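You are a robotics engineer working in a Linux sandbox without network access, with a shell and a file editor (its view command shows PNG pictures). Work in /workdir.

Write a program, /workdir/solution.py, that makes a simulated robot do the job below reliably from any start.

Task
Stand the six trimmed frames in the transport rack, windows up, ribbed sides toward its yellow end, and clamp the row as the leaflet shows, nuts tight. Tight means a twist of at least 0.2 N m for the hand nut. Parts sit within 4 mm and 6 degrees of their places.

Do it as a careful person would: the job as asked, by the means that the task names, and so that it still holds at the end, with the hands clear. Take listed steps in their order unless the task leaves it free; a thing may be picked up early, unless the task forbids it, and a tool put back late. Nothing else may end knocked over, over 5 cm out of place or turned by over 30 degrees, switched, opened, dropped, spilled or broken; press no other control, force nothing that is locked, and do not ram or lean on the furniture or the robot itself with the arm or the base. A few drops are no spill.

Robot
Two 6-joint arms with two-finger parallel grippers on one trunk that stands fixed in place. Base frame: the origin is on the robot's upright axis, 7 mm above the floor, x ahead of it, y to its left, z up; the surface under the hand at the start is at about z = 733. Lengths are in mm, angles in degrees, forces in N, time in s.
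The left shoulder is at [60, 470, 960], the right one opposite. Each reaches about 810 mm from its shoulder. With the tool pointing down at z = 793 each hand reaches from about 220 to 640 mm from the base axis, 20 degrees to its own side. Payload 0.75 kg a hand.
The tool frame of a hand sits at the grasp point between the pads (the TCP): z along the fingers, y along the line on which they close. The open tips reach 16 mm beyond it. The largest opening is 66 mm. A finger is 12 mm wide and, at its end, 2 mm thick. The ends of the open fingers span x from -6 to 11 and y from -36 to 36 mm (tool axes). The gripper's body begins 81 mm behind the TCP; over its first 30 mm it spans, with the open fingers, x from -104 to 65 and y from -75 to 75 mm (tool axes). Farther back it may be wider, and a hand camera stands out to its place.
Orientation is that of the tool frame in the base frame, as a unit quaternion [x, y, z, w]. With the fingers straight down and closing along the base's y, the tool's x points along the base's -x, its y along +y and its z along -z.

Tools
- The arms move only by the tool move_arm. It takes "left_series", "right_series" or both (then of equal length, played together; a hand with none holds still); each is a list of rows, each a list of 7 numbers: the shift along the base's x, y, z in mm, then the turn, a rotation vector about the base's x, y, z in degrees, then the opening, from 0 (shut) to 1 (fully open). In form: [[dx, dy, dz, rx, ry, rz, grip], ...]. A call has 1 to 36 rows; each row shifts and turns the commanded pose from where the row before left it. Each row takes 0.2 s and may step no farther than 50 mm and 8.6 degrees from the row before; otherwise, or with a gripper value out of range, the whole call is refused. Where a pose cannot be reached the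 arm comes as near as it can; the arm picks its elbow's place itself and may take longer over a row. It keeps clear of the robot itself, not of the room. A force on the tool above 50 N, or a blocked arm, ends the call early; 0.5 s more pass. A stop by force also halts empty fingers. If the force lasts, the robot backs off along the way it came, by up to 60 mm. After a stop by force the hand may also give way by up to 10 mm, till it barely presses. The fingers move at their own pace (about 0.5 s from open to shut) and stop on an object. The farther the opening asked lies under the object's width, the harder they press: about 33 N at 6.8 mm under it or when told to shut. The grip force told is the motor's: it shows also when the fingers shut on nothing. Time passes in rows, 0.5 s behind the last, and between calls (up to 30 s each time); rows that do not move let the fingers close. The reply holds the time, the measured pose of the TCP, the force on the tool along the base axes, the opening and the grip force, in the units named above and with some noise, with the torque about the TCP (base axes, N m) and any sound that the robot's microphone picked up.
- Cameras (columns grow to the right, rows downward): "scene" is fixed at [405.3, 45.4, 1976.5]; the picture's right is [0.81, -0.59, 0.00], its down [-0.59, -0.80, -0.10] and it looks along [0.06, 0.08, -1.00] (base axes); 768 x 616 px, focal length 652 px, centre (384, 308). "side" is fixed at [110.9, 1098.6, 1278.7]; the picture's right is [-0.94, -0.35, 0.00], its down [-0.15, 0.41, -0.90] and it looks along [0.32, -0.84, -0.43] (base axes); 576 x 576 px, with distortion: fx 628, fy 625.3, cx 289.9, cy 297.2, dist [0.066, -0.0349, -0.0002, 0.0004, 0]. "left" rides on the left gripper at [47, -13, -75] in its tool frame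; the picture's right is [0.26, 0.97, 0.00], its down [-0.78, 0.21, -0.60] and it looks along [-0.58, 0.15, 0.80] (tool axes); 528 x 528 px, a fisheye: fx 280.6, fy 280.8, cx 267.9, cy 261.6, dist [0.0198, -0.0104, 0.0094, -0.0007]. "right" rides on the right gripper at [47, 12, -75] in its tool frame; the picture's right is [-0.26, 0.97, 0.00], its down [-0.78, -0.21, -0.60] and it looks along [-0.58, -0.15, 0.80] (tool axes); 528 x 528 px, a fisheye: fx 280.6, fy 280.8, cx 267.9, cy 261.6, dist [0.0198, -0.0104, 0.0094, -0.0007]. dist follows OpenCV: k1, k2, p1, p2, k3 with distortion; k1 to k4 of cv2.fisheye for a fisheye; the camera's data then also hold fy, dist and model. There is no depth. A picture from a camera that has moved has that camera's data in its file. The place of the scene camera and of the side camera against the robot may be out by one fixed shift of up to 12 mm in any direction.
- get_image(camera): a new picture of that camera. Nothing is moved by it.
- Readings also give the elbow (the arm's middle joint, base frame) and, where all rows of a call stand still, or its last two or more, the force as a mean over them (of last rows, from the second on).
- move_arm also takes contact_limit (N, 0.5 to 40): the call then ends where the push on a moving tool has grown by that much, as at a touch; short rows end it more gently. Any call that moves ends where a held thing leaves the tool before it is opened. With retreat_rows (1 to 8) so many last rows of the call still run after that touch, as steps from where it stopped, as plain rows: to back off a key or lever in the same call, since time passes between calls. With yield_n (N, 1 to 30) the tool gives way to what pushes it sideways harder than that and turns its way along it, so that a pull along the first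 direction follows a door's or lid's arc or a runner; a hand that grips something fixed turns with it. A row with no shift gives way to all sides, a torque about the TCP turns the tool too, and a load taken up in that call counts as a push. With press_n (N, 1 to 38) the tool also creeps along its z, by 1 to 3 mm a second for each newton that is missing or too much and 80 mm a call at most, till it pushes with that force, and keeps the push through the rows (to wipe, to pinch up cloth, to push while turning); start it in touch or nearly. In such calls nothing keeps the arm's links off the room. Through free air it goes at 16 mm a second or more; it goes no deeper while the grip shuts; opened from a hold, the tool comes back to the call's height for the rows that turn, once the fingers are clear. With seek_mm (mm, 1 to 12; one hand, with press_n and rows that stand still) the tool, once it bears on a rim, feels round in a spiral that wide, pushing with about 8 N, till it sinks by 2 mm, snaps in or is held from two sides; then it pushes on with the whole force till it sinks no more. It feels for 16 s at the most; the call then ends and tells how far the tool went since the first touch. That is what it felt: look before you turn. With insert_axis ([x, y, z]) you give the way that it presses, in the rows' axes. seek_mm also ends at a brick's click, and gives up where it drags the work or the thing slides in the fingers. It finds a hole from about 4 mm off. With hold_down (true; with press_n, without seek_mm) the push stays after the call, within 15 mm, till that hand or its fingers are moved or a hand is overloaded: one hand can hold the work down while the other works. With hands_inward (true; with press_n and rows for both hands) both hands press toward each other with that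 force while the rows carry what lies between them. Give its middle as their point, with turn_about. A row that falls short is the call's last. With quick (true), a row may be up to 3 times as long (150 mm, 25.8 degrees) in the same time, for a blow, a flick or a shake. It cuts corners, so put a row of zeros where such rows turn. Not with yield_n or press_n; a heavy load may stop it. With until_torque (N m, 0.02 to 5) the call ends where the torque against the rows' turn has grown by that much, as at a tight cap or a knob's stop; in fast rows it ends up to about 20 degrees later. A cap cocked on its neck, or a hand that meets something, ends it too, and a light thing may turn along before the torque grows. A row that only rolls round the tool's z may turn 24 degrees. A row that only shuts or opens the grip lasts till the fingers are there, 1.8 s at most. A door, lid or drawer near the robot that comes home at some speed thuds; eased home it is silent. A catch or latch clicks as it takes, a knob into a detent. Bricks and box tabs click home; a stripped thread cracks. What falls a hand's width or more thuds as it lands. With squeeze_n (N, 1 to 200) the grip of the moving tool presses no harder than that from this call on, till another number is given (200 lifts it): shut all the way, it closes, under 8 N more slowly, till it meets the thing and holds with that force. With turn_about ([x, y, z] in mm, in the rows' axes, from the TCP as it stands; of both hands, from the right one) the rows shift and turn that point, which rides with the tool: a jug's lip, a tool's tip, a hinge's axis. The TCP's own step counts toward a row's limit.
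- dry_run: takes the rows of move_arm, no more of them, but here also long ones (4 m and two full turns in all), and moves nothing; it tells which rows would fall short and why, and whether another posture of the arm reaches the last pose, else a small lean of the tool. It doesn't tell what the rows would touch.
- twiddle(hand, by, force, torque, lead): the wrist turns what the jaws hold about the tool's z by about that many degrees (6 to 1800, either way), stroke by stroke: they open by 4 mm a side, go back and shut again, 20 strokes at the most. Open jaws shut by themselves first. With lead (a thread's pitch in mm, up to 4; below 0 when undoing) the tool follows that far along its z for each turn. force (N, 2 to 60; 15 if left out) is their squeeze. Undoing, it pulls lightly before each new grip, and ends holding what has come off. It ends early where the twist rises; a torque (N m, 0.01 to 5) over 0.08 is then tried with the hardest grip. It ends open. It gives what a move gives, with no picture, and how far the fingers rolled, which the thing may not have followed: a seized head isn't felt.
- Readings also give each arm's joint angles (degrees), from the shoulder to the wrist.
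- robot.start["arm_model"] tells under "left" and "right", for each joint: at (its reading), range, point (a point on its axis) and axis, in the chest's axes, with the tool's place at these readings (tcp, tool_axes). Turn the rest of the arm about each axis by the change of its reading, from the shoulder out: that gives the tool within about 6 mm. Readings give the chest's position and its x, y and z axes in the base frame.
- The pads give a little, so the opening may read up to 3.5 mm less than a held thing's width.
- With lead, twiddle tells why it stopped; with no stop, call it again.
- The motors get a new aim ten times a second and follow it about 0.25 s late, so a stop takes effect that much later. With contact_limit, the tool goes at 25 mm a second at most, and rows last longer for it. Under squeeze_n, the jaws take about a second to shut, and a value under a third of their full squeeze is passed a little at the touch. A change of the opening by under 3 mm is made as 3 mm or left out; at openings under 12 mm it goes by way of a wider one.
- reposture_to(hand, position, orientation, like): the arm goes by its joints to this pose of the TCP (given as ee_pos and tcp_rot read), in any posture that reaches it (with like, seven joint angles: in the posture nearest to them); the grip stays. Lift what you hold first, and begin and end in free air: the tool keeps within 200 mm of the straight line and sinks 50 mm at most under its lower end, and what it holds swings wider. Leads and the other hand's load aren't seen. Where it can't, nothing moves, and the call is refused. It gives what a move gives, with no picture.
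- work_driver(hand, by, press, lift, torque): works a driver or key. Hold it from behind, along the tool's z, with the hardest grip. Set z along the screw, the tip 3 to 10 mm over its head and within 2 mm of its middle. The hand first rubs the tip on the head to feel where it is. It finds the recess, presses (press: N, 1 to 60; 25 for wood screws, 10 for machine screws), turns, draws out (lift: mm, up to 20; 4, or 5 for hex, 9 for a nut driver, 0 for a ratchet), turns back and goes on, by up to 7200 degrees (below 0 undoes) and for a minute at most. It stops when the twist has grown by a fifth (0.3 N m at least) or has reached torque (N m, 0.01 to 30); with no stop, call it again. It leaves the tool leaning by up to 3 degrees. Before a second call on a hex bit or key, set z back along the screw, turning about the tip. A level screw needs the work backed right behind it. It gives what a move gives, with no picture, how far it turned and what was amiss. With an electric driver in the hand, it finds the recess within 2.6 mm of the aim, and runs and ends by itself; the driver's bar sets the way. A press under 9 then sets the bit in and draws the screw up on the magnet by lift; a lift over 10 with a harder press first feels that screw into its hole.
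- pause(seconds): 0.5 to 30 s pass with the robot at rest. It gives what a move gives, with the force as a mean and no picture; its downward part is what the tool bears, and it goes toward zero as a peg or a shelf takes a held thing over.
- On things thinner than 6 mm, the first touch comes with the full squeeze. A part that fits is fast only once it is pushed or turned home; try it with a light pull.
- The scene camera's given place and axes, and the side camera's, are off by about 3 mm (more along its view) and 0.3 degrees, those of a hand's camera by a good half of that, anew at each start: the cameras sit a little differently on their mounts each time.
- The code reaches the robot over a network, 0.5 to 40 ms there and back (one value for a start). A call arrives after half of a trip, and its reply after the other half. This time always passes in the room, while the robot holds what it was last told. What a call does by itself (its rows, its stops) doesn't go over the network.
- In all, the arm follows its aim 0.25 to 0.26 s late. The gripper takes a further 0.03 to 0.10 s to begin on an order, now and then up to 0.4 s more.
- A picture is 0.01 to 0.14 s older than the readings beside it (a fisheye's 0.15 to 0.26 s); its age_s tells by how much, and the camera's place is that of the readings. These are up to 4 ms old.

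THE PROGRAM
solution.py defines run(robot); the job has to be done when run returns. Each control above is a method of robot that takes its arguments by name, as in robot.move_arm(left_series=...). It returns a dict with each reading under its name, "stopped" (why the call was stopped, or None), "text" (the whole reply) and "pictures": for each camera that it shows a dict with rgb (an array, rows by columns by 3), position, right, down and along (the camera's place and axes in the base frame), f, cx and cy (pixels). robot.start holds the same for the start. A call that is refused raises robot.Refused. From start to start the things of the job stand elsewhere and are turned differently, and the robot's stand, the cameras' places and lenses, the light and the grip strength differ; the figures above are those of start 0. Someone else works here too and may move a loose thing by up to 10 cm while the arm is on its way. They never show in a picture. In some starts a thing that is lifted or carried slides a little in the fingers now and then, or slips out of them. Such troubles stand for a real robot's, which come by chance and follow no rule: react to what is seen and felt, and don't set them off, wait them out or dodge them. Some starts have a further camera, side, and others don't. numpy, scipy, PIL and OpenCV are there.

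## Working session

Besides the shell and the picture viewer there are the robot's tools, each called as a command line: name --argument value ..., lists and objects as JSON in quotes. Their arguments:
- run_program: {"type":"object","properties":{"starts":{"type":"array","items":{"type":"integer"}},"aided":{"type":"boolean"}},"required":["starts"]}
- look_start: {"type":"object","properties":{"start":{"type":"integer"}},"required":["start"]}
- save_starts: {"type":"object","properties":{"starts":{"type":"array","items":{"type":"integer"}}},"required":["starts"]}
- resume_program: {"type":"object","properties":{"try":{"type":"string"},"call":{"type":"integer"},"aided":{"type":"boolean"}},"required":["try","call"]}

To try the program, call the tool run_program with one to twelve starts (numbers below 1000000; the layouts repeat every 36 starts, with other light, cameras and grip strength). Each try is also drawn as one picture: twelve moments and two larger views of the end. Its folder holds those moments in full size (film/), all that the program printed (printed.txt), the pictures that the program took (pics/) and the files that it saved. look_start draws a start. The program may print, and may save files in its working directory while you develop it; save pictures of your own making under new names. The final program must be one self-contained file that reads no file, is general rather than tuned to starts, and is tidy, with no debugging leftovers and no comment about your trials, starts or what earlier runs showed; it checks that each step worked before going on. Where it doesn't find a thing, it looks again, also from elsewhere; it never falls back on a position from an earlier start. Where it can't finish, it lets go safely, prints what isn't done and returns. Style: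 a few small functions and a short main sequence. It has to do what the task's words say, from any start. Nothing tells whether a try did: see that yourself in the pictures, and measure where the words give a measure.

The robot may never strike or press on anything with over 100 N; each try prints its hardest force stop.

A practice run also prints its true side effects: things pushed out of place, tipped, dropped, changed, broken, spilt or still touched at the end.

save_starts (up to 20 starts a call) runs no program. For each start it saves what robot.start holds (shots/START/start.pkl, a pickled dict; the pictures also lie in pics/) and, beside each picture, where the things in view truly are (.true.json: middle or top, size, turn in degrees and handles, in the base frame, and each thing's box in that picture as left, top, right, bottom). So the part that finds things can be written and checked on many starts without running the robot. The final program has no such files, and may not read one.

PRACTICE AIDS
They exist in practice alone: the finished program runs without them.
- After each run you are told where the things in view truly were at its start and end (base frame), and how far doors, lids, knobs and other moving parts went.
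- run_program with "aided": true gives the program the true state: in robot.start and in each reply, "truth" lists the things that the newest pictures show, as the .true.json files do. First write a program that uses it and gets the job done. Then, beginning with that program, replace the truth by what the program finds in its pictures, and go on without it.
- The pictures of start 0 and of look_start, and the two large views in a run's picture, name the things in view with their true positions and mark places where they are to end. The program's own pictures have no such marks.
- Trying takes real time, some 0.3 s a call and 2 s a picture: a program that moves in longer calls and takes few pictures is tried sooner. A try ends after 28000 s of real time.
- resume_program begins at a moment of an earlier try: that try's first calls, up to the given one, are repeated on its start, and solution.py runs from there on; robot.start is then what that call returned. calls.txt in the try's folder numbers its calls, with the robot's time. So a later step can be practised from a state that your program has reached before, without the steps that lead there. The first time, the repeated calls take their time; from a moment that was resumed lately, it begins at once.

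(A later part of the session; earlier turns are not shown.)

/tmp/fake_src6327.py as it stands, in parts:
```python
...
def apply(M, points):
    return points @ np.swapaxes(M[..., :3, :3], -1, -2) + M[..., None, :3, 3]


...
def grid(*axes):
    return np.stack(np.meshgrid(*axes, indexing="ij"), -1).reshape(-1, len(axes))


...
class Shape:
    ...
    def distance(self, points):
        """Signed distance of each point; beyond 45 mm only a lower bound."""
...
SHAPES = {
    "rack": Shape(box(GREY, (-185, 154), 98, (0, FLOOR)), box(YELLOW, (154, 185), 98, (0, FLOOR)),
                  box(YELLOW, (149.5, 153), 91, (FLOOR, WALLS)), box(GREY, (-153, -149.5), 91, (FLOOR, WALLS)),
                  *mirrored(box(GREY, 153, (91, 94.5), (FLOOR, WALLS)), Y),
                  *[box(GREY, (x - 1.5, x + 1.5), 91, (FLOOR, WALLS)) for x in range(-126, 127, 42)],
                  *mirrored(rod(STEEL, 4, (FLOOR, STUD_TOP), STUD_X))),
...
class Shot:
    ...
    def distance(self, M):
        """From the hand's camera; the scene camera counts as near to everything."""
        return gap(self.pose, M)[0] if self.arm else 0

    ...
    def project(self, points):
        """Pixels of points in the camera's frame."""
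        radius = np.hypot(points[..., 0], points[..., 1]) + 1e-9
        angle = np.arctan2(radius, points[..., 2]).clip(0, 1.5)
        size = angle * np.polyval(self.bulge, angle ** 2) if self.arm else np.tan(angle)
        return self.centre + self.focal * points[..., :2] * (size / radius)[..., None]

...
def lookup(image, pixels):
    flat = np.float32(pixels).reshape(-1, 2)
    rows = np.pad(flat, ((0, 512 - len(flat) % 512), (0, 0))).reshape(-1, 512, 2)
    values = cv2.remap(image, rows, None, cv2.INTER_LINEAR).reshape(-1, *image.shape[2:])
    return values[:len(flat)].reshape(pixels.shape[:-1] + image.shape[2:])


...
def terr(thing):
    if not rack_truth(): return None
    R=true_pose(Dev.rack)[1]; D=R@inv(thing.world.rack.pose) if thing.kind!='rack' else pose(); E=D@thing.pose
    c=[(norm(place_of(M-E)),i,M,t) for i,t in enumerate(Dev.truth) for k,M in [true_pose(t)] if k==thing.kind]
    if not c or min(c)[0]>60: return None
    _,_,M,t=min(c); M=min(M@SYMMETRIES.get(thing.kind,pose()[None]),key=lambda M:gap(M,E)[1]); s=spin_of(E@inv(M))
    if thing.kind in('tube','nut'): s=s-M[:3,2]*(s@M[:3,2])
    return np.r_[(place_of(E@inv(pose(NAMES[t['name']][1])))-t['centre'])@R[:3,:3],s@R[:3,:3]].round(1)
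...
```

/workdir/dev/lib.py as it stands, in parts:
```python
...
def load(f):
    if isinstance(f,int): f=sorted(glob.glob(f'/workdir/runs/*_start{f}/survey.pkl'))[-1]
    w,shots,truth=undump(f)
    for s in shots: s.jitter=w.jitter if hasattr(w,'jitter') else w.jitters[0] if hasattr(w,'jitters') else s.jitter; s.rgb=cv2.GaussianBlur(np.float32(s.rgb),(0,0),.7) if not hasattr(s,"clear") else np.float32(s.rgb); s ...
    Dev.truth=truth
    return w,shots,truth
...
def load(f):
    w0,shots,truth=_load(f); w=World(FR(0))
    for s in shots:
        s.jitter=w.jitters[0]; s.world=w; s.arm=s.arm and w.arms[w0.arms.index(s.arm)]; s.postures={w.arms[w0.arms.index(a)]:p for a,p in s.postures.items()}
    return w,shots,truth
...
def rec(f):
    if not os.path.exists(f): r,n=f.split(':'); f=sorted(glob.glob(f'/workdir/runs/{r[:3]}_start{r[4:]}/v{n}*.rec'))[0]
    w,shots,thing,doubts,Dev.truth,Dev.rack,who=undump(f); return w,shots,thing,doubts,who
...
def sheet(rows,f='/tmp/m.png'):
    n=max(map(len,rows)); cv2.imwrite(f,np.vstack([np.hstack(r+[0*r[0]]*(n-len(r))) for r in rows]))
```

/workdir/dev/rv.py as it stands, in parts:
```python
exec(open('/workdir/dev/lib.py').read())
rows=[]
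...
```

View /tmp/m.png

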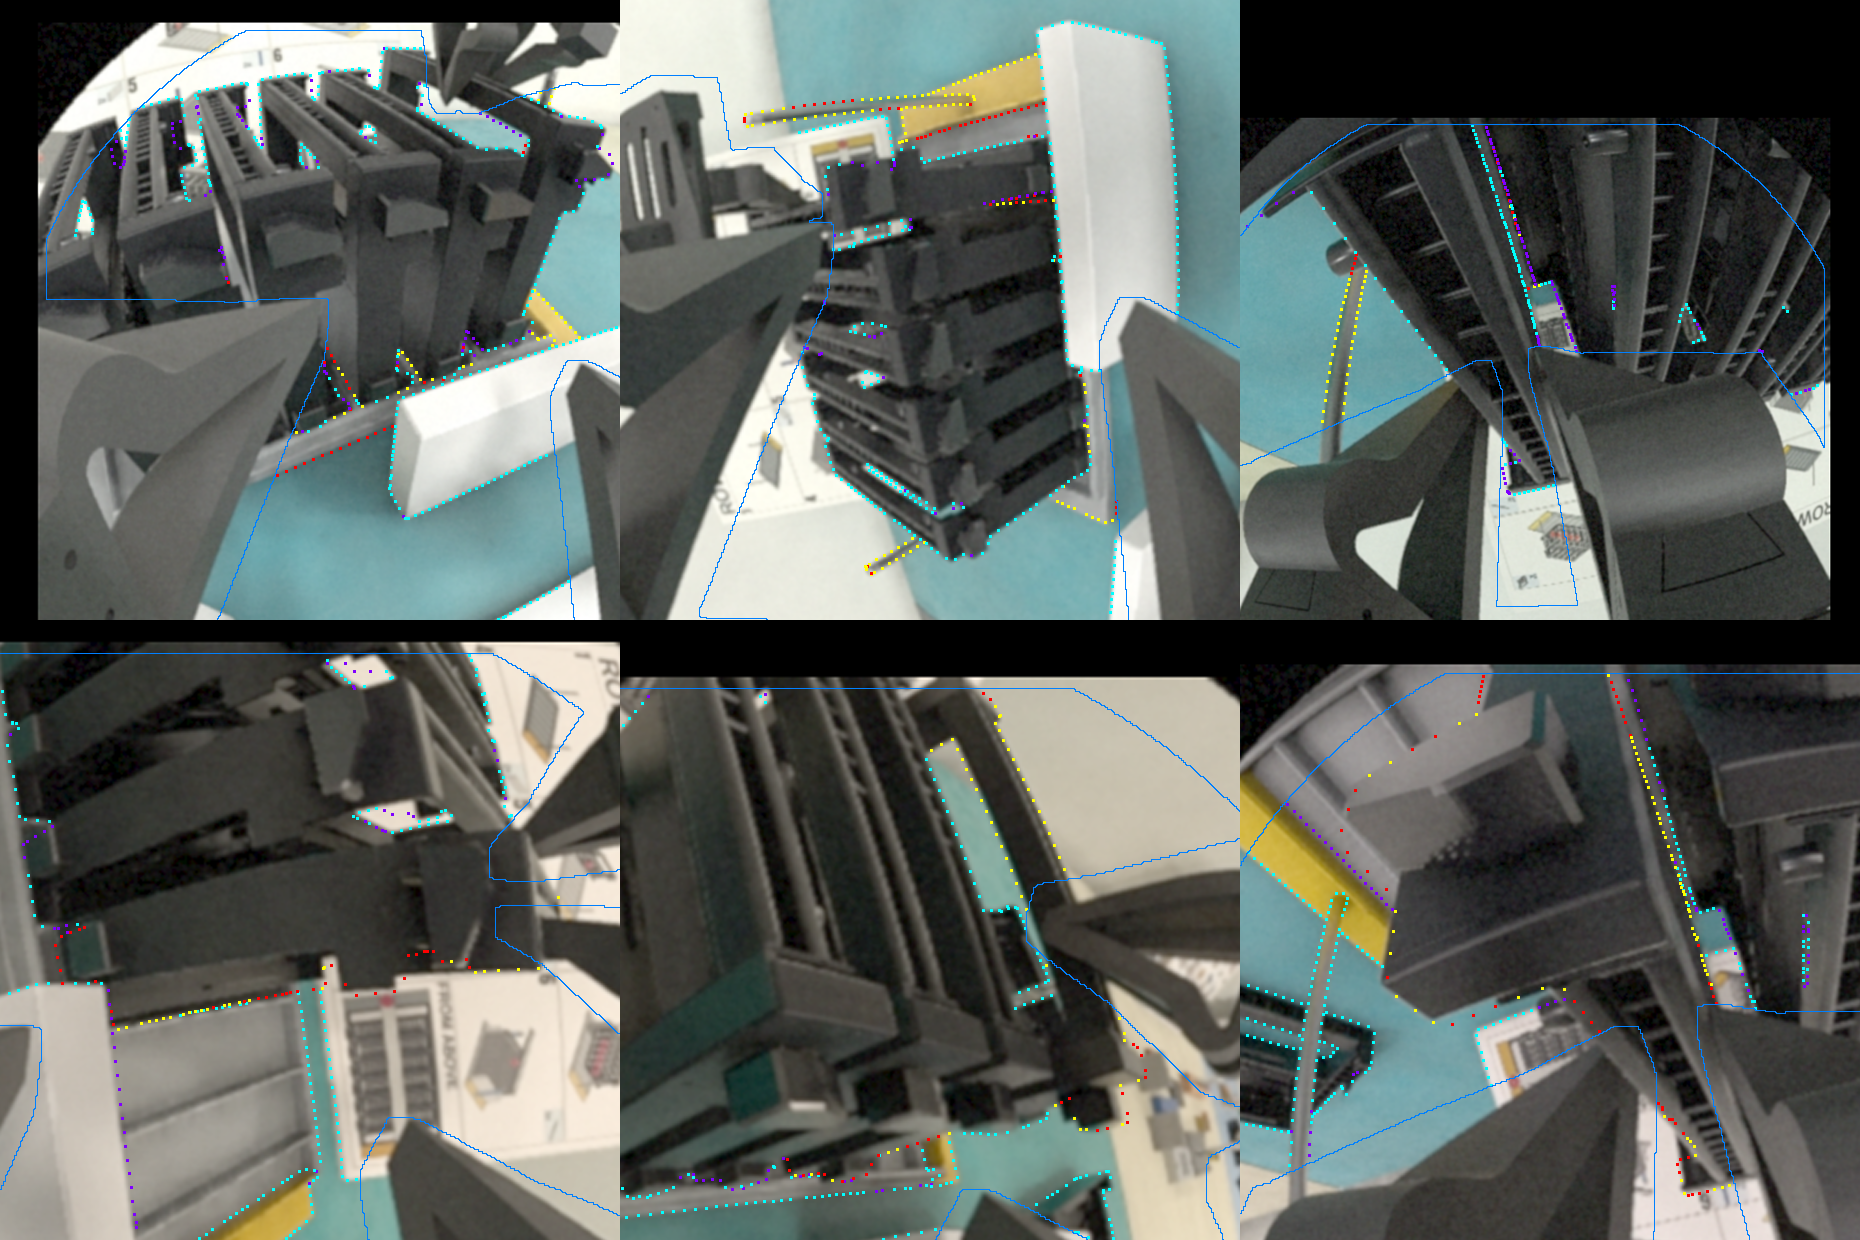

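```bash
cd /workdir/dev; cat > carve.py <<'EOF'
exec(open('/workdir/dev/lib.py').read())
part=int(sys.argv[1]); ax=[np.arange(-108,99.)+.5,np.arange(-80,80.)+.5,np.arange(-23,24.)+.5]
V=grid(*ax).astype(np.float32); keep=~((abs(V[:,0])<68)&(V[:,1]>-66)&(V[:,1]<4)&(abs(V[:,2]+6)<8))&((abs(V[:,0])>68)|(np.floor(V[:,0])%3==0)); P=V[keep]; print(len(P))
bg=np.zeros(len(P),np.float32); seen=bg.copy(); n=0
for f in sorted(glob.glob('/workdir/runs/026_*/v*.rec'))[part::2]:
    w,shots,t,doubts,who=rec(f)
    if who not in(['examine'],['approach']) or t.kind!='frame' or t.carrier is not w: continue
    if _spot(shots,t,doubts)<.55 or terr(t) is None or abs(terr(t)[3:]).max()>1.5: continue
    for s in shots:
        r,g,b=np.moveaxis(s.rgb,-1,0); k=np.ones((7,7)); mid=(cv2.dilate(g,k)+cv2.erode(g,k))/2; flat=cv2.dilate(g,k)-cv2.erode(g,k)<35
        B=np.float32(((g>55)&(r<.72*g))|(g>150)|(cv2.dilate(g,k)>170)&(g>90))*np.where(flat,1,np.clip((g-mid)/12+.5,0,1)).astype(np.float32)*s.clear
        px=s.project(apply((inv(s.pose)@t.pose).astype(np.float32),P)); px=px.clip(-5,540)
        bg+=lookup(B,px)>.5; seen+=lookup(s.clear,px); n+=1
print(n); np.savez('carve%d'%part,bg=bg,seen=seen,keep=keep)
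EOF
time (python3 carve.py 0 & python3 carve.py 1; wait)
cat > carve2.py <<'EOF'
exec(open('/workdir/dev/lib.py').read())
ax=[np.arange(-108,99.)+.5,np.arange(-80,80.)+.5,np.arange(-23,24.)+.5]; V=grid(*ax); sh=[len(a) for a in ax]
d=[np.load('carve%d.npz'%k) for k in(0,1)]; F=np.zeros(len(V)); F[d[0]['keep']]=(d[0]['bg']+d[1]['bg'])/(d[0]['seen']+d[1]['seen']+1); F=F.reshape(sh)
D=np.concatenate([SHAPES['frame'].distance(v) for v in np.array_split(V,40)]).reshape(sh)
def tile(f,m,name,K=6,a0=None,a1=None):
    im=cv2.applyColorMap(np.uint8(255*np.sqrt(f.clip(0,.36)/.36)),cv2.COLORMAP_VIRIDIS); im=cv2.resize(im,None,fx=K,fy=K,interpolation=0)
    m=cv2.resize(np.uint8(m<0),None,fx=K,fy=K,interpolation=0); im[(m-cv2.erode(m,None))>0]=(0,0,255)
    for i,v in enumerate(a0-.5):
        for j,u in enumerate(a1-.5):
            if v%10==0 and u%10==0: im[i*K-1:i*K+1,j*K-1:j*K+1]=255
        if v%10==0: cv2.putText(im,'%d'%v,(0,i*K+4),0,.35,(255,255,255))
    cv2.putText(im,name,(60,14),0,.55,(0,0,255),2); return im
T=[tile(F[i],D[i],'x=%.1f'%ax[0][i],5,ax[1],ax[2]) for x in(-99,-92,-87,-84,-79,-72,-30,0,30,72,78,83,86,89) for i in[int(x+108)]]
sheet([T[:7],T[7:]])
T=[tile(F[:,:,k].T,D[:,:,k].T,'z=%.1f'%ax[2][k],4,ax[1],ax[0]) for z in(-16,-8,0,4,9,14) for k in[int(z+23)]]
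sheet([T[:2],T[2:4],T[4:]],'/tmp/m2.png')
EOF
python3 carve2.py
```

```text
821920
71
821920
67
real	1m25.441s
user	2m35.198s
sys	0m2.847s
```

View /tmp/m.png

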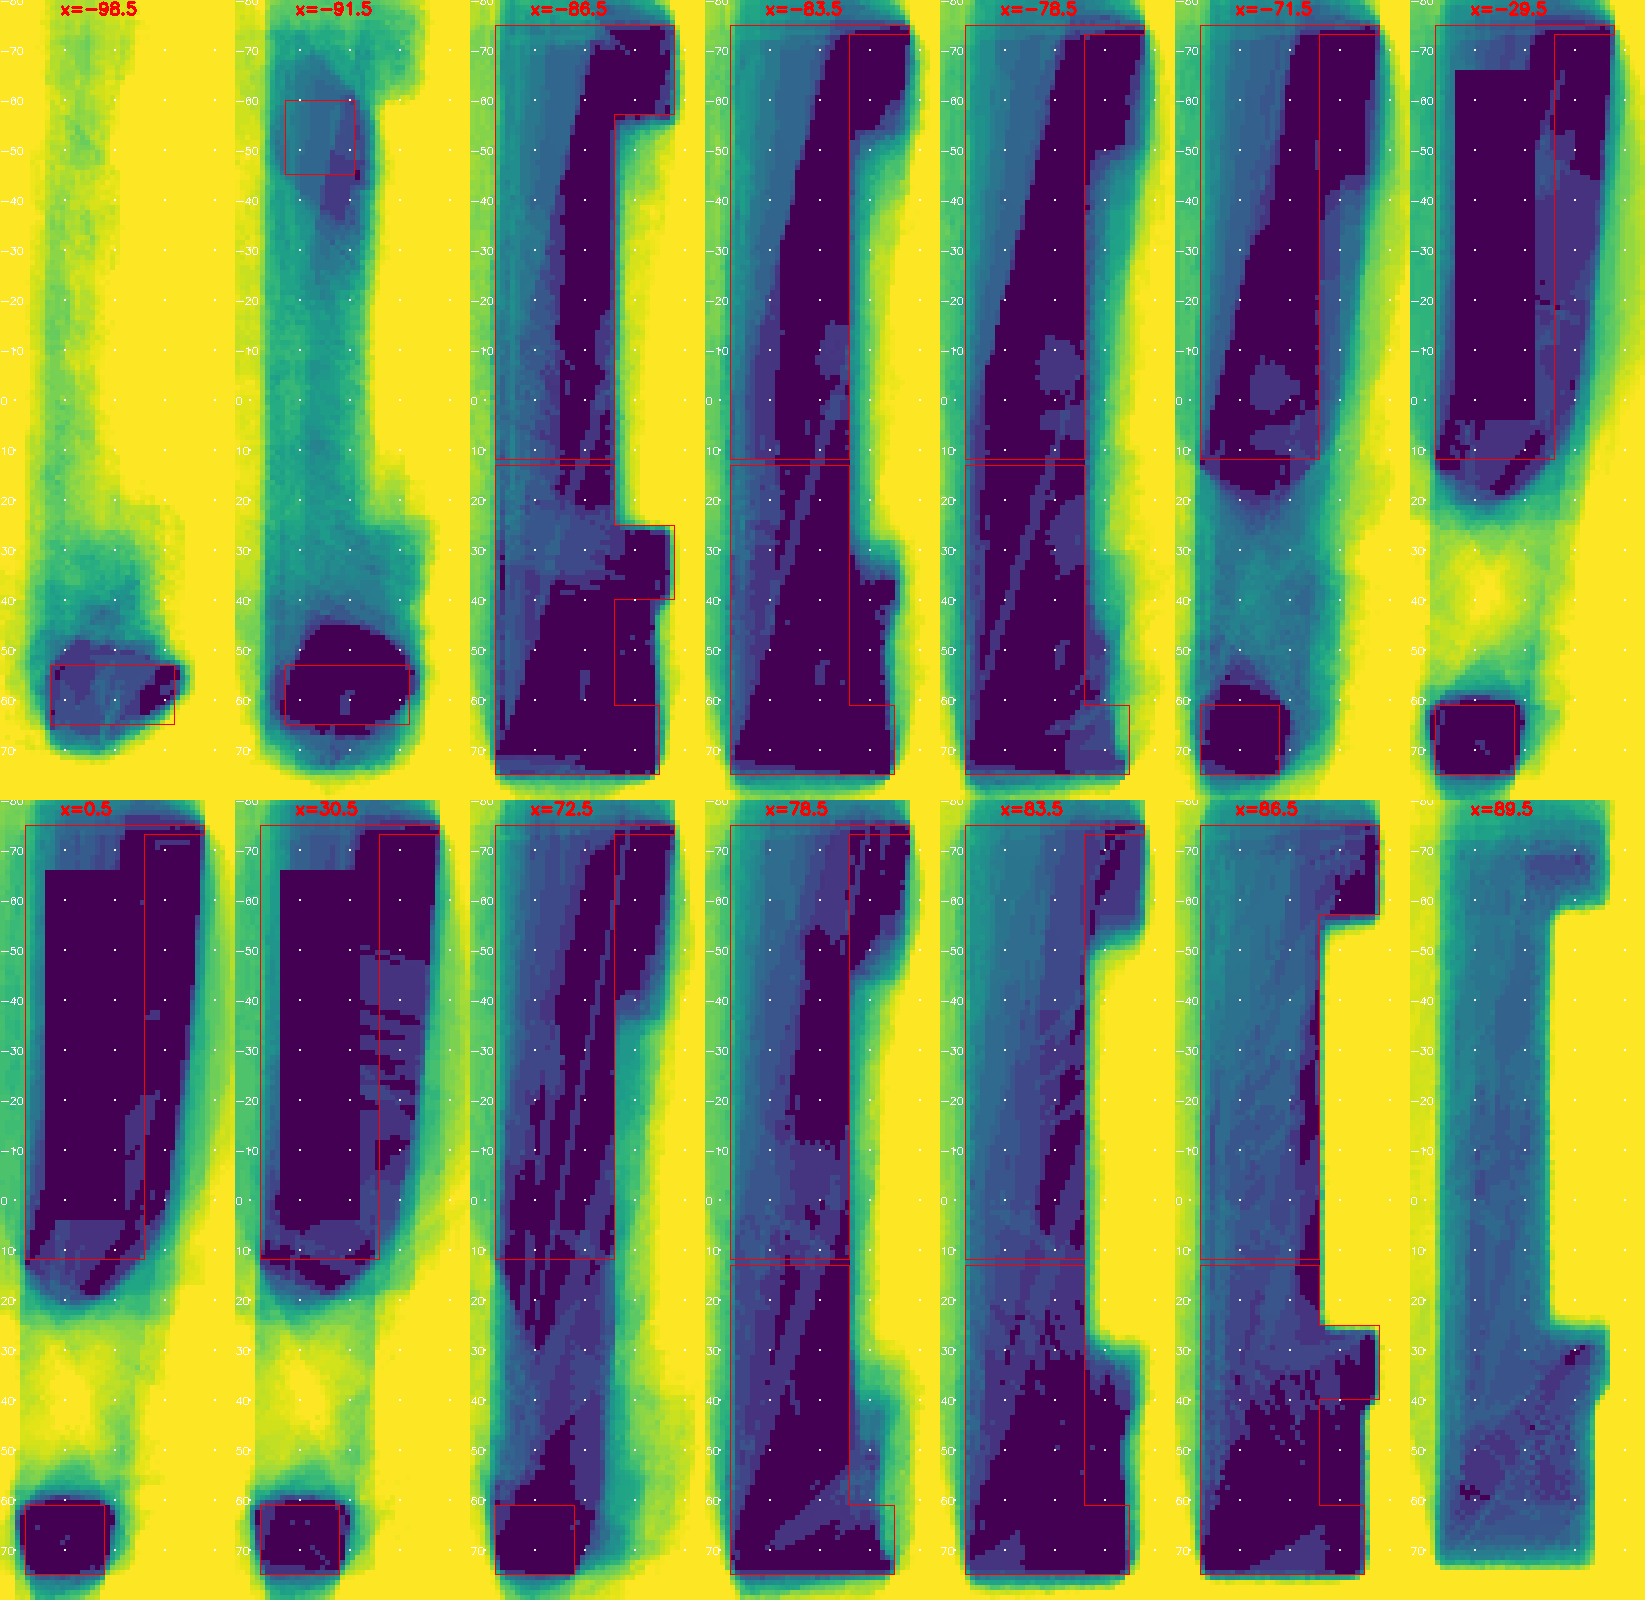

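```bash
cd /workdir && wc -l src/*.py && cat src/1_*.py src/2_*.py src/3_*.py
```

```text
   71 src/1_geo.py
  122 src/2_shapes.py
  193 src/3_arm.py
  308 src/4_vision.py
  202 src/5_find.py
  149 src/6_paths.py
  135 src/7_grasps.py
  272 src/8_skills.py
   62 src/9_main.py
   40 src/exp.py
    8 src/exp2.py
   55 src/exp3.py
   73 src/hook.py
 1690 total
"""Stands six frames in the transport rack and clamps the row with pads, tubes, bar and nuts.

One Kalman filter fits edge models of the things to the pictures; it also calibrates the arms.
Grasps, stopovers and paths are searched against the same models. Units: mm and degrees.
"""
import collections
import contextlib
import copy
import itertools
import operator

import cv2
import numpy as np
from numpy.linalg import inv, norm
from scipy.spatial import Delaunay, cKDTree
from scipy.spatial.transform import Rotation

X, Y, Z = np.eye(3)
RNG = np.random.default_rng(0)
first = operator.itemgetter(0)


class Trouble(Exception):
    """A step did not work."""


# ---------------------------------------------------------------- poses (4 x 4, also in stacks)

def pose(place=(0, 0, 0), spin=(0, 0, 0)):
    place, spin = np.broadcast_arrays(place, np.radians(spin))
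    M = np.zeros(place.shape[:-1] + (4, 4))
    M[..., :3, :3] = Rotation.from_rotvec(spin.reshape(-1, 3).copy()).as_matrix().reshape(spin.shape + (3,))
    M[..., :3, 3], M[..., 3, 3] = place, 1
    return M


def turn(axis, angle):
    return pose(spin=np.multiply.outer(angle, axis))


def place_of(M):
    return M[..., :3, 3]


def spin_of(M):
    return Rotation.from_matrix(M[..., :3, :3]).as_rotvec(degrees=True)


def apply(M, points):
    return points @ np.swapaxes(M[..., :3, :3], -1, -2) + M[..., None, :3, 3]


def unit(v):
    return v / (norm(v, axis=-1, keepdims=True) + 1e-12)


def gap(A, B):
    """Distance and angle between two poses."""
    return norm(place_of(A - B), axis=-1), norm(spin_of(inv(A) @ B), axis=-1)


def line(A, B, count):
    """Poses on the straight way from A to B, without A."""
    D, share = inv(A) @ B, np.linspace(0, 1, count + 1)[1:, None]
    return A @ pose(share * place_of(D), share * spin_of(D))


def grid(*axes):
    return np.stack(np.meshgrid(*axes, indexing="ij"), -1).reshape(-1, len(axes))


# ---------------------------------------------------------------- shapes of the things

WALL, TABLE, BLACK, WHITE, GREY, YELLOW, RED, BLUE, WOOD, STEEL = range(10)
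COLOURS = np.array([(190, 190, 190), (45, 100, 90), (13, 17, 16), (190, 190, 190), (100, 100, 98),
                    (170, 130, 30), (140, 50, 45), (40, 62, 105), (115, 83, 55), (150, 150, 150)], float)


def box(paint, x, y, z):
    """A part with these ranges; a single number is a half width."""
    return paint, False, *np.transpose([(-r, r) if np.isscalar(r) else sorted(r) for r in (x, y, z)])


def rod(paint, radius, z, x=0):
    return paint, True, *box(paint, (x - radius, x + radius), radius, z)[2:]


def mirrored(part, axis=X):
    paint, is_rod, low, high = part
    return [part, (paint, is_rod, np.where(axis, -high, low), np.where(axis, -low, high))]


def skin(low, high, step):
    """Points on the faces of the unit cube, about a step apart on a box of this size."""
    cube = grid(*[np.linspace(0, 1, 2 + int(abs(size) / step)) for size in high - low])
    return cube[(abs(cube - .5) > .499).any(1)]


class Shape:
    """Painted boxes and upright cylinders."""

    def __init__(self, *parts):
        self.parts = parts
        self.paint, self.rods, low, high = map(np.array, zip(*parts))
        self.mid, self.half = (low + high) / 2, (high - low) / 2
        self.low, self.high = low.min(0), high.max(0)
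        self.corners, self.points = grid(*zip(self.low, self.high)), self.surface(9)

    def surface(self, step):
        points = []
        for mid, half, is_rod in zip(self.mid, self.half, self.rods):
            cube = 2 * skin(-half, half, step) - 1
            if is_rod:
                cube[:, :2] /= np.maximum(1, norm(cube[:, :2], axis=1))[:, None]
            points.append(mid + half * cube)
        return np.vstack(points)

    def distance(self, points):
        """Signed distance of each point; beyond 45 mm only a lower bound."""
        result = norm(points - np.clip(points, self.low, self.high), axis=1)
        near = result < 45
        offset = abs(points[near, None] - self.mid)
        excess = offset - self.half
        excess[:, self.rods, 0] = norm(offset[:, self.rods, :2], axis=2) - self.half[self.rods, 0]
        excess[:, self.rods, 1] = -99
        result[near] = (norm(np.maximum(excess, 0), axis=2) + np.minimum(excess.max(2), 0)).min(1)
        return result

    def hit(self, eye, rays):
        """Depth and paint where rays from the eye first meet the shape."""
        depth, paint = np.full(len(rays), np.inf), np.zeros(len(rays), int)
        a, b = (self.low - eye) / (rays + 1e-12), (self.high - eye) / (rays + 1e-12)
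        some = np.minimum(a, b).max(1) < np.maximum(a, b).min(1)
        rays = rays[some] + 1e-12
        centre, reach = (self.mid - eye) / rays[:, None], self.half / abs(rays[:, None])
        to_axis, flat = (self.mid - eye)[self.rods, :2], (rays[:, :2] ** 2).sum(1, keepdims=True)
        nearest = rays[:, :2] @ to_axis.T / flat
        chord = nearest ** 2 - ((to_axis ** 2).sum(1) - self.half[self.rods, 0] ** 2) / flat
        centre[:, self.rods, :2], reach[:, self.rods, :2] = nearest[..., None], np.sqrt(chord.clip(0))[..., None]
        enter, leave = (centre - reach).max(2), (centre + reach).min(2)
        enter[(enter >= leave) | (enter < 0)] = np.inf
        depth[some], paint[some] = enter.min(1), self.paint[enter.argmin(1)]
        return depth, paint

    def edges(self, eye, step):
        """Points and directions along the edges and outlines."""
        ends = []
        for mid, half, is_rod in zip(self.mid, self.half, self.rods):
            if is_rod:
                x, y = (eye - mid)[:2]
                graze = np.arctan2(y, x) + np.array([-1, 1]) * np.arccos(min(1, half[0] / np.hypot(x, y)))
                pairs = [[(np.cos(a), np.sin(a), z) for z in (-1, 1)] for a in graze]
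                pairs += [[(np.cos(a + d), np.sin(a + d), z) for d in (0, .01)]
                          for a in np.arange(0, 6.28, min(.5, step / half[0])) for z in (-1, 1)]
            else:
                pairs = [[np.roll((t, u, v), k) for t in (-1, 1)]
                         for k in range(3) if half[k] > step / 2 for u in (-1, 1) for v in (-1, 1)]
            ends += list(mid + half * np.reshape(pairs, (-1, 2, 3)))
        start, end = np.swapaxes(ends, 0, 1)
        count = np.maximum(1, norm(end - start, axis=1) // step).astype(int)
        share = np.concatenate([(np.arange(n) + .5) / n for n in count])
        start, way = np.repeat(start, count, 0), np.repeat(end - start, count, 0)
        return start + way * share[:, None], unit(way)


FLOOR, WALLS, STUD_X, STUD_TOP = 12, 24, 168, 190
SHAPES = {
    "rack": Shape(box(GREY, (-185, 154), 98, (0, FLOOR)), box(YELLOW, (154, 185), 98, (0, FLOOR)),
                  box(YELLOW, (149.5, 153), 91, (FLOOR, WALLS)), box(GREY, (-153, -149.5), 91, (FLOOR, WALLS)),
                  *mirrored(box(GREY, 153, (91, 94.5), (FLOOR, WALLS)), Y),
                  *[box(GREY, (x - 1.5, x + 1.5), 91, (FLOOR, WALLS)) for x in range(-126, 127, 42)],
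                  *mirrored(rod(STEEL, 4, (FLOOR, STUD_TOP), STUD_X))),
    "frame": Shape(box(BLACK, 88, (-75, -73), 18), box(BLACK, 88, (-73, 12.5), (-18, 6)),
                   box(BLACK, 77, (60.5, 75), (-18, -2)),
                   box(BLACK, (-102, -88), (53, 65), (-13, 12)), box(BLACK, (-95, -88), (-60, -45), (-13, 1)),
                   *mirrored(box(BLACK, (75, 88), (12.5, 61), (-18, 6))),
                   *mirrored(box(BLACK, (77, 88), (61, 75), (-18, 15))),
                   *mirrored(box(BLACK, (86, 88), (-73, -57), 18)),
                   *mirrored(box(BLACK, (86, 88), (25, 40), (6, 18)))),
    "pad": Shape(box(WHITE, 10, 88, 45)),
    "squashed pad": Shape(box(WHITE, 5.5, 88, 45)),
    "tube": Shape(rod(BLUE, 9.8, 78)),
    "bar": Shape(box(WHITE, 185, 15, (7.6, 8)), box(TABLE, 185, 15, (-2, 7.5)), box(WHITE, 126, 12, (-8, -2)),
                 *mirrored(rod(BLACK, 4.7, (7.9, 8.02), STUD_X))),
    "nut": Shape(rod(RED, 14.6, 8), rod(BLACK, 4.2, 8.02)),
    "board": Shape(box(WOOD, 55, 35, (0, 10)), *mirrored(rod(STEEL, 4, (10, 40), 30))),
    "leaflet": Shape(box(WHITE, 210, 148, (-10, 0))),
    "table": Shape(box(TABLE, (120, 950), 800, (-40, 0))),
    "platform": Shape(box(BLACK, (-300, 182), 615, (700, 845)),
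                      *mirrored(box(BLACK, (-10, 130), (400, 540), (845, 930)), Y)),
}


# ---------------------------------------------------------------- arms

ELBOW, FOREARM, HAND = np.array([59.55, 0, 300]), 300, 199.7
JOINT_LOW, JOINT_HIGH = np.array([-100, -70, 24, -162, 16, -163]), np.array([110, 68.5, 160, 162, 118, 163])
LEVERS = np.array([10, 10, 7, 5, 5, 3])
MOUNTS = {"left": pose((46.18, -13.83, -74.85), (-31.16, -23.94, 72.45)),
          "right": pose((46.74, 12.96, -75.0), (-25.66, -33.36, 100.8))}


def wedge(front, back, step):
    """Points on a block that tapers between two rectangles (x0, x1, y0, y1, z)."""
    u, v, w = skin(np.array([*back[0:3:2], back[4]]), np.array([*back[1:4:2], front[4]]), step).T
    x0, x1, y0, y1, z = np.outer(front, 1 - w) + np.outer(back, w)
    return np.c_[x0 + u * (x1 - x0), y0 + v * (y1 - y0), z]


FINGER = [wedge((-6, 6, 0, 2, 16), (-13, 13, 1, 11, -8), 5),
          wedge((-13, 13, 1, 11, -8), (-28, 28, 5, 28, -46), 10),
          wedge((-29, 29, 5, 29, -48), (-26, 26, 6, 27, -72), 14)]
PALM = [wedge((-21, 21, -75, 75, -73), (-21, 21, -75, 75, -102), 15),
        wedge((-30, 30, -26, 26, -102), (-25, 25, -30, 30, -220), 20),
        wedge((-104, -30, -23, 23, -99), (-114, -30, -23, 23, -150), 16)]
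CAMERA = wedge((-13, 13, -13, 13, -1), (-13, 13, -13, 13, -26), 14)
LIMBS = [wedge((-25, 25, -30, 30, 60), (-25, 90, -35, 35, 325), 40),
         wedge((-22, 22, -30, 30, 0), (-22, 22, -30, 30, 300), 24)]


def fingers(opening):
    return [(part + Y * opening / 2) * (1, side, 1) for part in FINGER for side in (-1, 1)]


class Arm:
    """Kinematics and motion. Joint angles are true ones unless they are called read."""

    def __init__(self, world, name):
        self.world, self.name, self.side = world, name, -1 if name == "left" else 1
        self.shoulder, self.mount = np.array([60, -470 * self.side, 960]), MOUNTS[name]
        self.joint_error = self.depends_on = world.unknowns([.7, .7, .7, 2.5, 2.5, 2.5])
        self.mount_error = world.unknowns([2, 2, 2.5, .2, .2, .2])
        self.lag, self.heading, self.jaws, self.held, self.width = np.zeros(6), np.zeros(6), 66, None, 0
        self.note(world.robot.start)
        self.command, self.wanted = self.fk(self.read), self.read

    def links(self, q):
        q1, q2, q3, q4, q5, q6 = np.moveaxis(q, -1, 0)
        upper = pose(self.shoulder) @ turn(Z, self.side * q1) @ turn(Y, q2)
        fore = upper @ pose(ELBOW) @ turn(Y, q3) @ turn(Z, self.side * q4)
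        return upper, fore, fore @ pose(FOREARM * Z) @ turn(Y, q5) @ turn(Z, self.side * q6) @ pose(HAND * Z)

    def fk(self, q):
        return self.links(q)[2]

    def ik(self, M):
        x, y, z = np.moveaxis(place_of(M) - HAND * M[..., :3, 2] - self.shoulder, -1, 0)
        upper, crank = norm(ELBOW), np.arctan2(ELBOW[0], ELBOW[2])
        bend = np.arccos(np.clip((x * x + y * y + z * z - upper ** 2 - FOREARM ** 2) / (2 * upper * FOREARM), -1, 1))
        lean = np.arctan2(np.hypot(x, y), z) - np.arctan2(FOREARM * np.sin(bend), upper + FOREARM * np.cos(bend))
        W = turn(Y, -np.degrees(lean + bend)) @ turn(Z, -np.degrees(np.arctan2(y, x))) @ M
        angles = (np.arctan2(y, x), lean - crank, bend + crank, np.arctan2(W[..., 1, 2], W[..., 0, 2]),
                  np.arccos(W[..., 2, 2].clip(-1, 1)), np.arctan2(W[..., 2, 1], -W[..., 2, 0]))
        return np.degrees(np.stack(angles, -1)) * [self.side, 1, 1, self.side, 1, self.side]

    @property
    def offsets(self):
        return self.world.state[self.joint_error]

    @property
    def q(self):
        return self.read + self.offsets

    @property
    def tool(self):
        return self.fk(self.q)

    @property
    def grasp(self):
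        return inv(self.held.pose) @ self.tool

    @property
    def other(self):
        return next(arm for arm in self.world.arms if arm is not self)

    def frame(self, state):
        return self.fk(self.read + state[..., self.joint_error])

    def blocks(self, q, opening):
        """The arm as convex clouds of points: fingers first, the upper arm last."""
        upper, fore, tool = self.links(q)
        hand = fingers(opening) + PALM + [apply(self.mount, CAMERA)]
        return [apply(tool, part) for part in hand] + [apply(fore, LIMBS[1]), apply(upper, LIMBS[0])]

    def note(self, reply):
        spin = Rotation.from_quat(reply[self.name + "_tcp_rot"]).as_rotvec(degrees=True)
        self.read = self.ik(pose(reply[self.name + "_ee_pos"], spin))
        self.opening, self.torque = reply[self.name + "_opening"], np.array(reply[self.name + "_ft_torque"])

    def softness(self, read):
        """How far each joint sags under the arm's weight, and how far it trails by friction."""
        upper, fore, tool = self.links(read + np.vstack([np.zeros(6), np.eye(6)]) * .01)
        height = place_of(fore)[:, 2] / 300 + .65 * fore[:, 2, 2] + .167 * tool[:, 2, 2]
        load = (height[0] - height[1:]) / np.radians(.01)
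        band = np.array([.16, .55 + .44 * abs(load[1]), .36, .14, .2, .15])
        return load * [0, 1.05, .6, 2.7, 1.2, 0] + self.lag, band

    def rows_to(self, read, heading, quick=False):
        """Rows that bring the joints to these angles when they come from this side."""
        sag, band = self.softness(read)
        aim = self.fk(read - sag + band * heading)
        step = np.r_[place_of(aim - self.command), spin_of(aim @ inv(self.command))]
        count = 1 + int(max(norm(step[:3]) / 48, norm(step[3:]) / 8.4) / (3 if quick else 1))
        step = np.r_[(step[:3] / count).round(1), (step[3:] / count).round(2)]
        origin = place_of(self.command)
        self.command = pose(origin + count * step[:3], count * step[3:]) @ pose(-origin) @ self.command
        self.wanted, self.heading = read, heading
        return [[*step.tolist(), self.jaws / 66]] * count

    def still(self, count):
        return [[0, 0, 0, 0, 0, 0, self.jaws / 66]] * count

    def resync(self):
        """Make the commanded pose known, with the arm resting where it is."""
        read = self.read - self.softness(self.read)[0]
        self.command = self.fk(read)
        self.note(self.world.robot.reposture_to(
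            hand=self.name, position=place_of(self.command).tolist(), like=np.insert(read, 2, 0).tolist(),
            orientation=Rotation.from_matrix(self.command[:3, :3]).as_quat().tolist()))
        self.wanted, self.heading = self.read, np.zeros(6)

    def learn(self):
        """In free air: take what the last move fell short by into account."""
        self.lag = np.clip(self.lag + .7 * (self.read - self.wanted) * abs(self.heading), -1.5, 1.5)
        self.wanted = self.read

    def grip(self, opening):
        """Relax the joints, then move the fingers."""
        if opening != self.jaws:
            rows = self.rows_to(self.read, np.zeros(6))
            self.jaws = float(opening)
            play({self: rows + self.still(3)})
            self.wanted = self.read


def in_reach(q, slack=0):
    return ((q > JOINT_LOW - slack) & (q < JOINT_HIGH + slack)).all(-1)


def play(series, **options):
    """Play the rows of one arm, or of both together."""
    world = next(iter(series)).world
    for start in range(0, max(map(len, series.values())), 36):
        batch = {arm.name + "_series": rows[start:start + 36] for arm, rows in series.items()}
        reply = world.robot.move_arm(**batch, **options)
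        for arm in world.arms:
            arm.note(reply)
            if reply["stopped"]:
                arm.resync()
        if reply["stopped"]:
            raise Trouble(reply["stopped"])


def follow(paths, pace, **options):
    """Take each arm through its joint angles at so many mm a row; slow moves take up the slack first."""
    series, quick = {arm: [] for arm in paths}, pace > 40
    for goals in zip(*paths.values()):
        starts = np.array([arm.wanted for arm in paths])
        ways = np.subtract(goals, [arm.offsets for arm in paths]) - starts
        headings, count = np.sign(ways) * (abs(ways) > .02), 1 + int(norm(ways * LEVERS, axis=1).max() / pace)
        slack = pace < 20 and (headings != [arm.heading for arm in paths]).any()
        for share in np.arange(0 if slack else 1, count + 1) / count:
            steps = [arm.rows_to(*aim, quick) for arm, *aim in zip(paths, starts + share * ways, headings)]
            for arm, rows in zip(paths, steps):
                series[arm] += rows + arm.still(max(map(len, steps)) - len(rows))
    play({arm: rows + arm.still(1) for arm, rows in series.items()}, quick=quick, **options)


def glide(arm, tool, pace=12):
    """Move the tool straight to a pose."""
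    start = arm.fk(arm.wanted + arm.offsets)
    path = arm.ik(line(start, tool, 1 + int(np.dot(gap(start, tool), (1, 2)) / max(10, pace / 2))))
    if not in_reach(path, slack=6).all():
        raise Trouble(f"the {arm.name} arm does not reach that far")
    follow({arm: path}, pace)


def settle(arm, tool, within, points=np.zeros((1, 3))):
    """In free air: creep up to a pose until these points of the tool's frame are so near to where they belong."""
    for attempt in range(8):
        glide(arm, tool)
        arm.learn()
        if norm((apply(arm.tool, points) - apply(tool, points)) * (1, 1, .5), axis=1).max() < within + .1 * attempt:
            break
```

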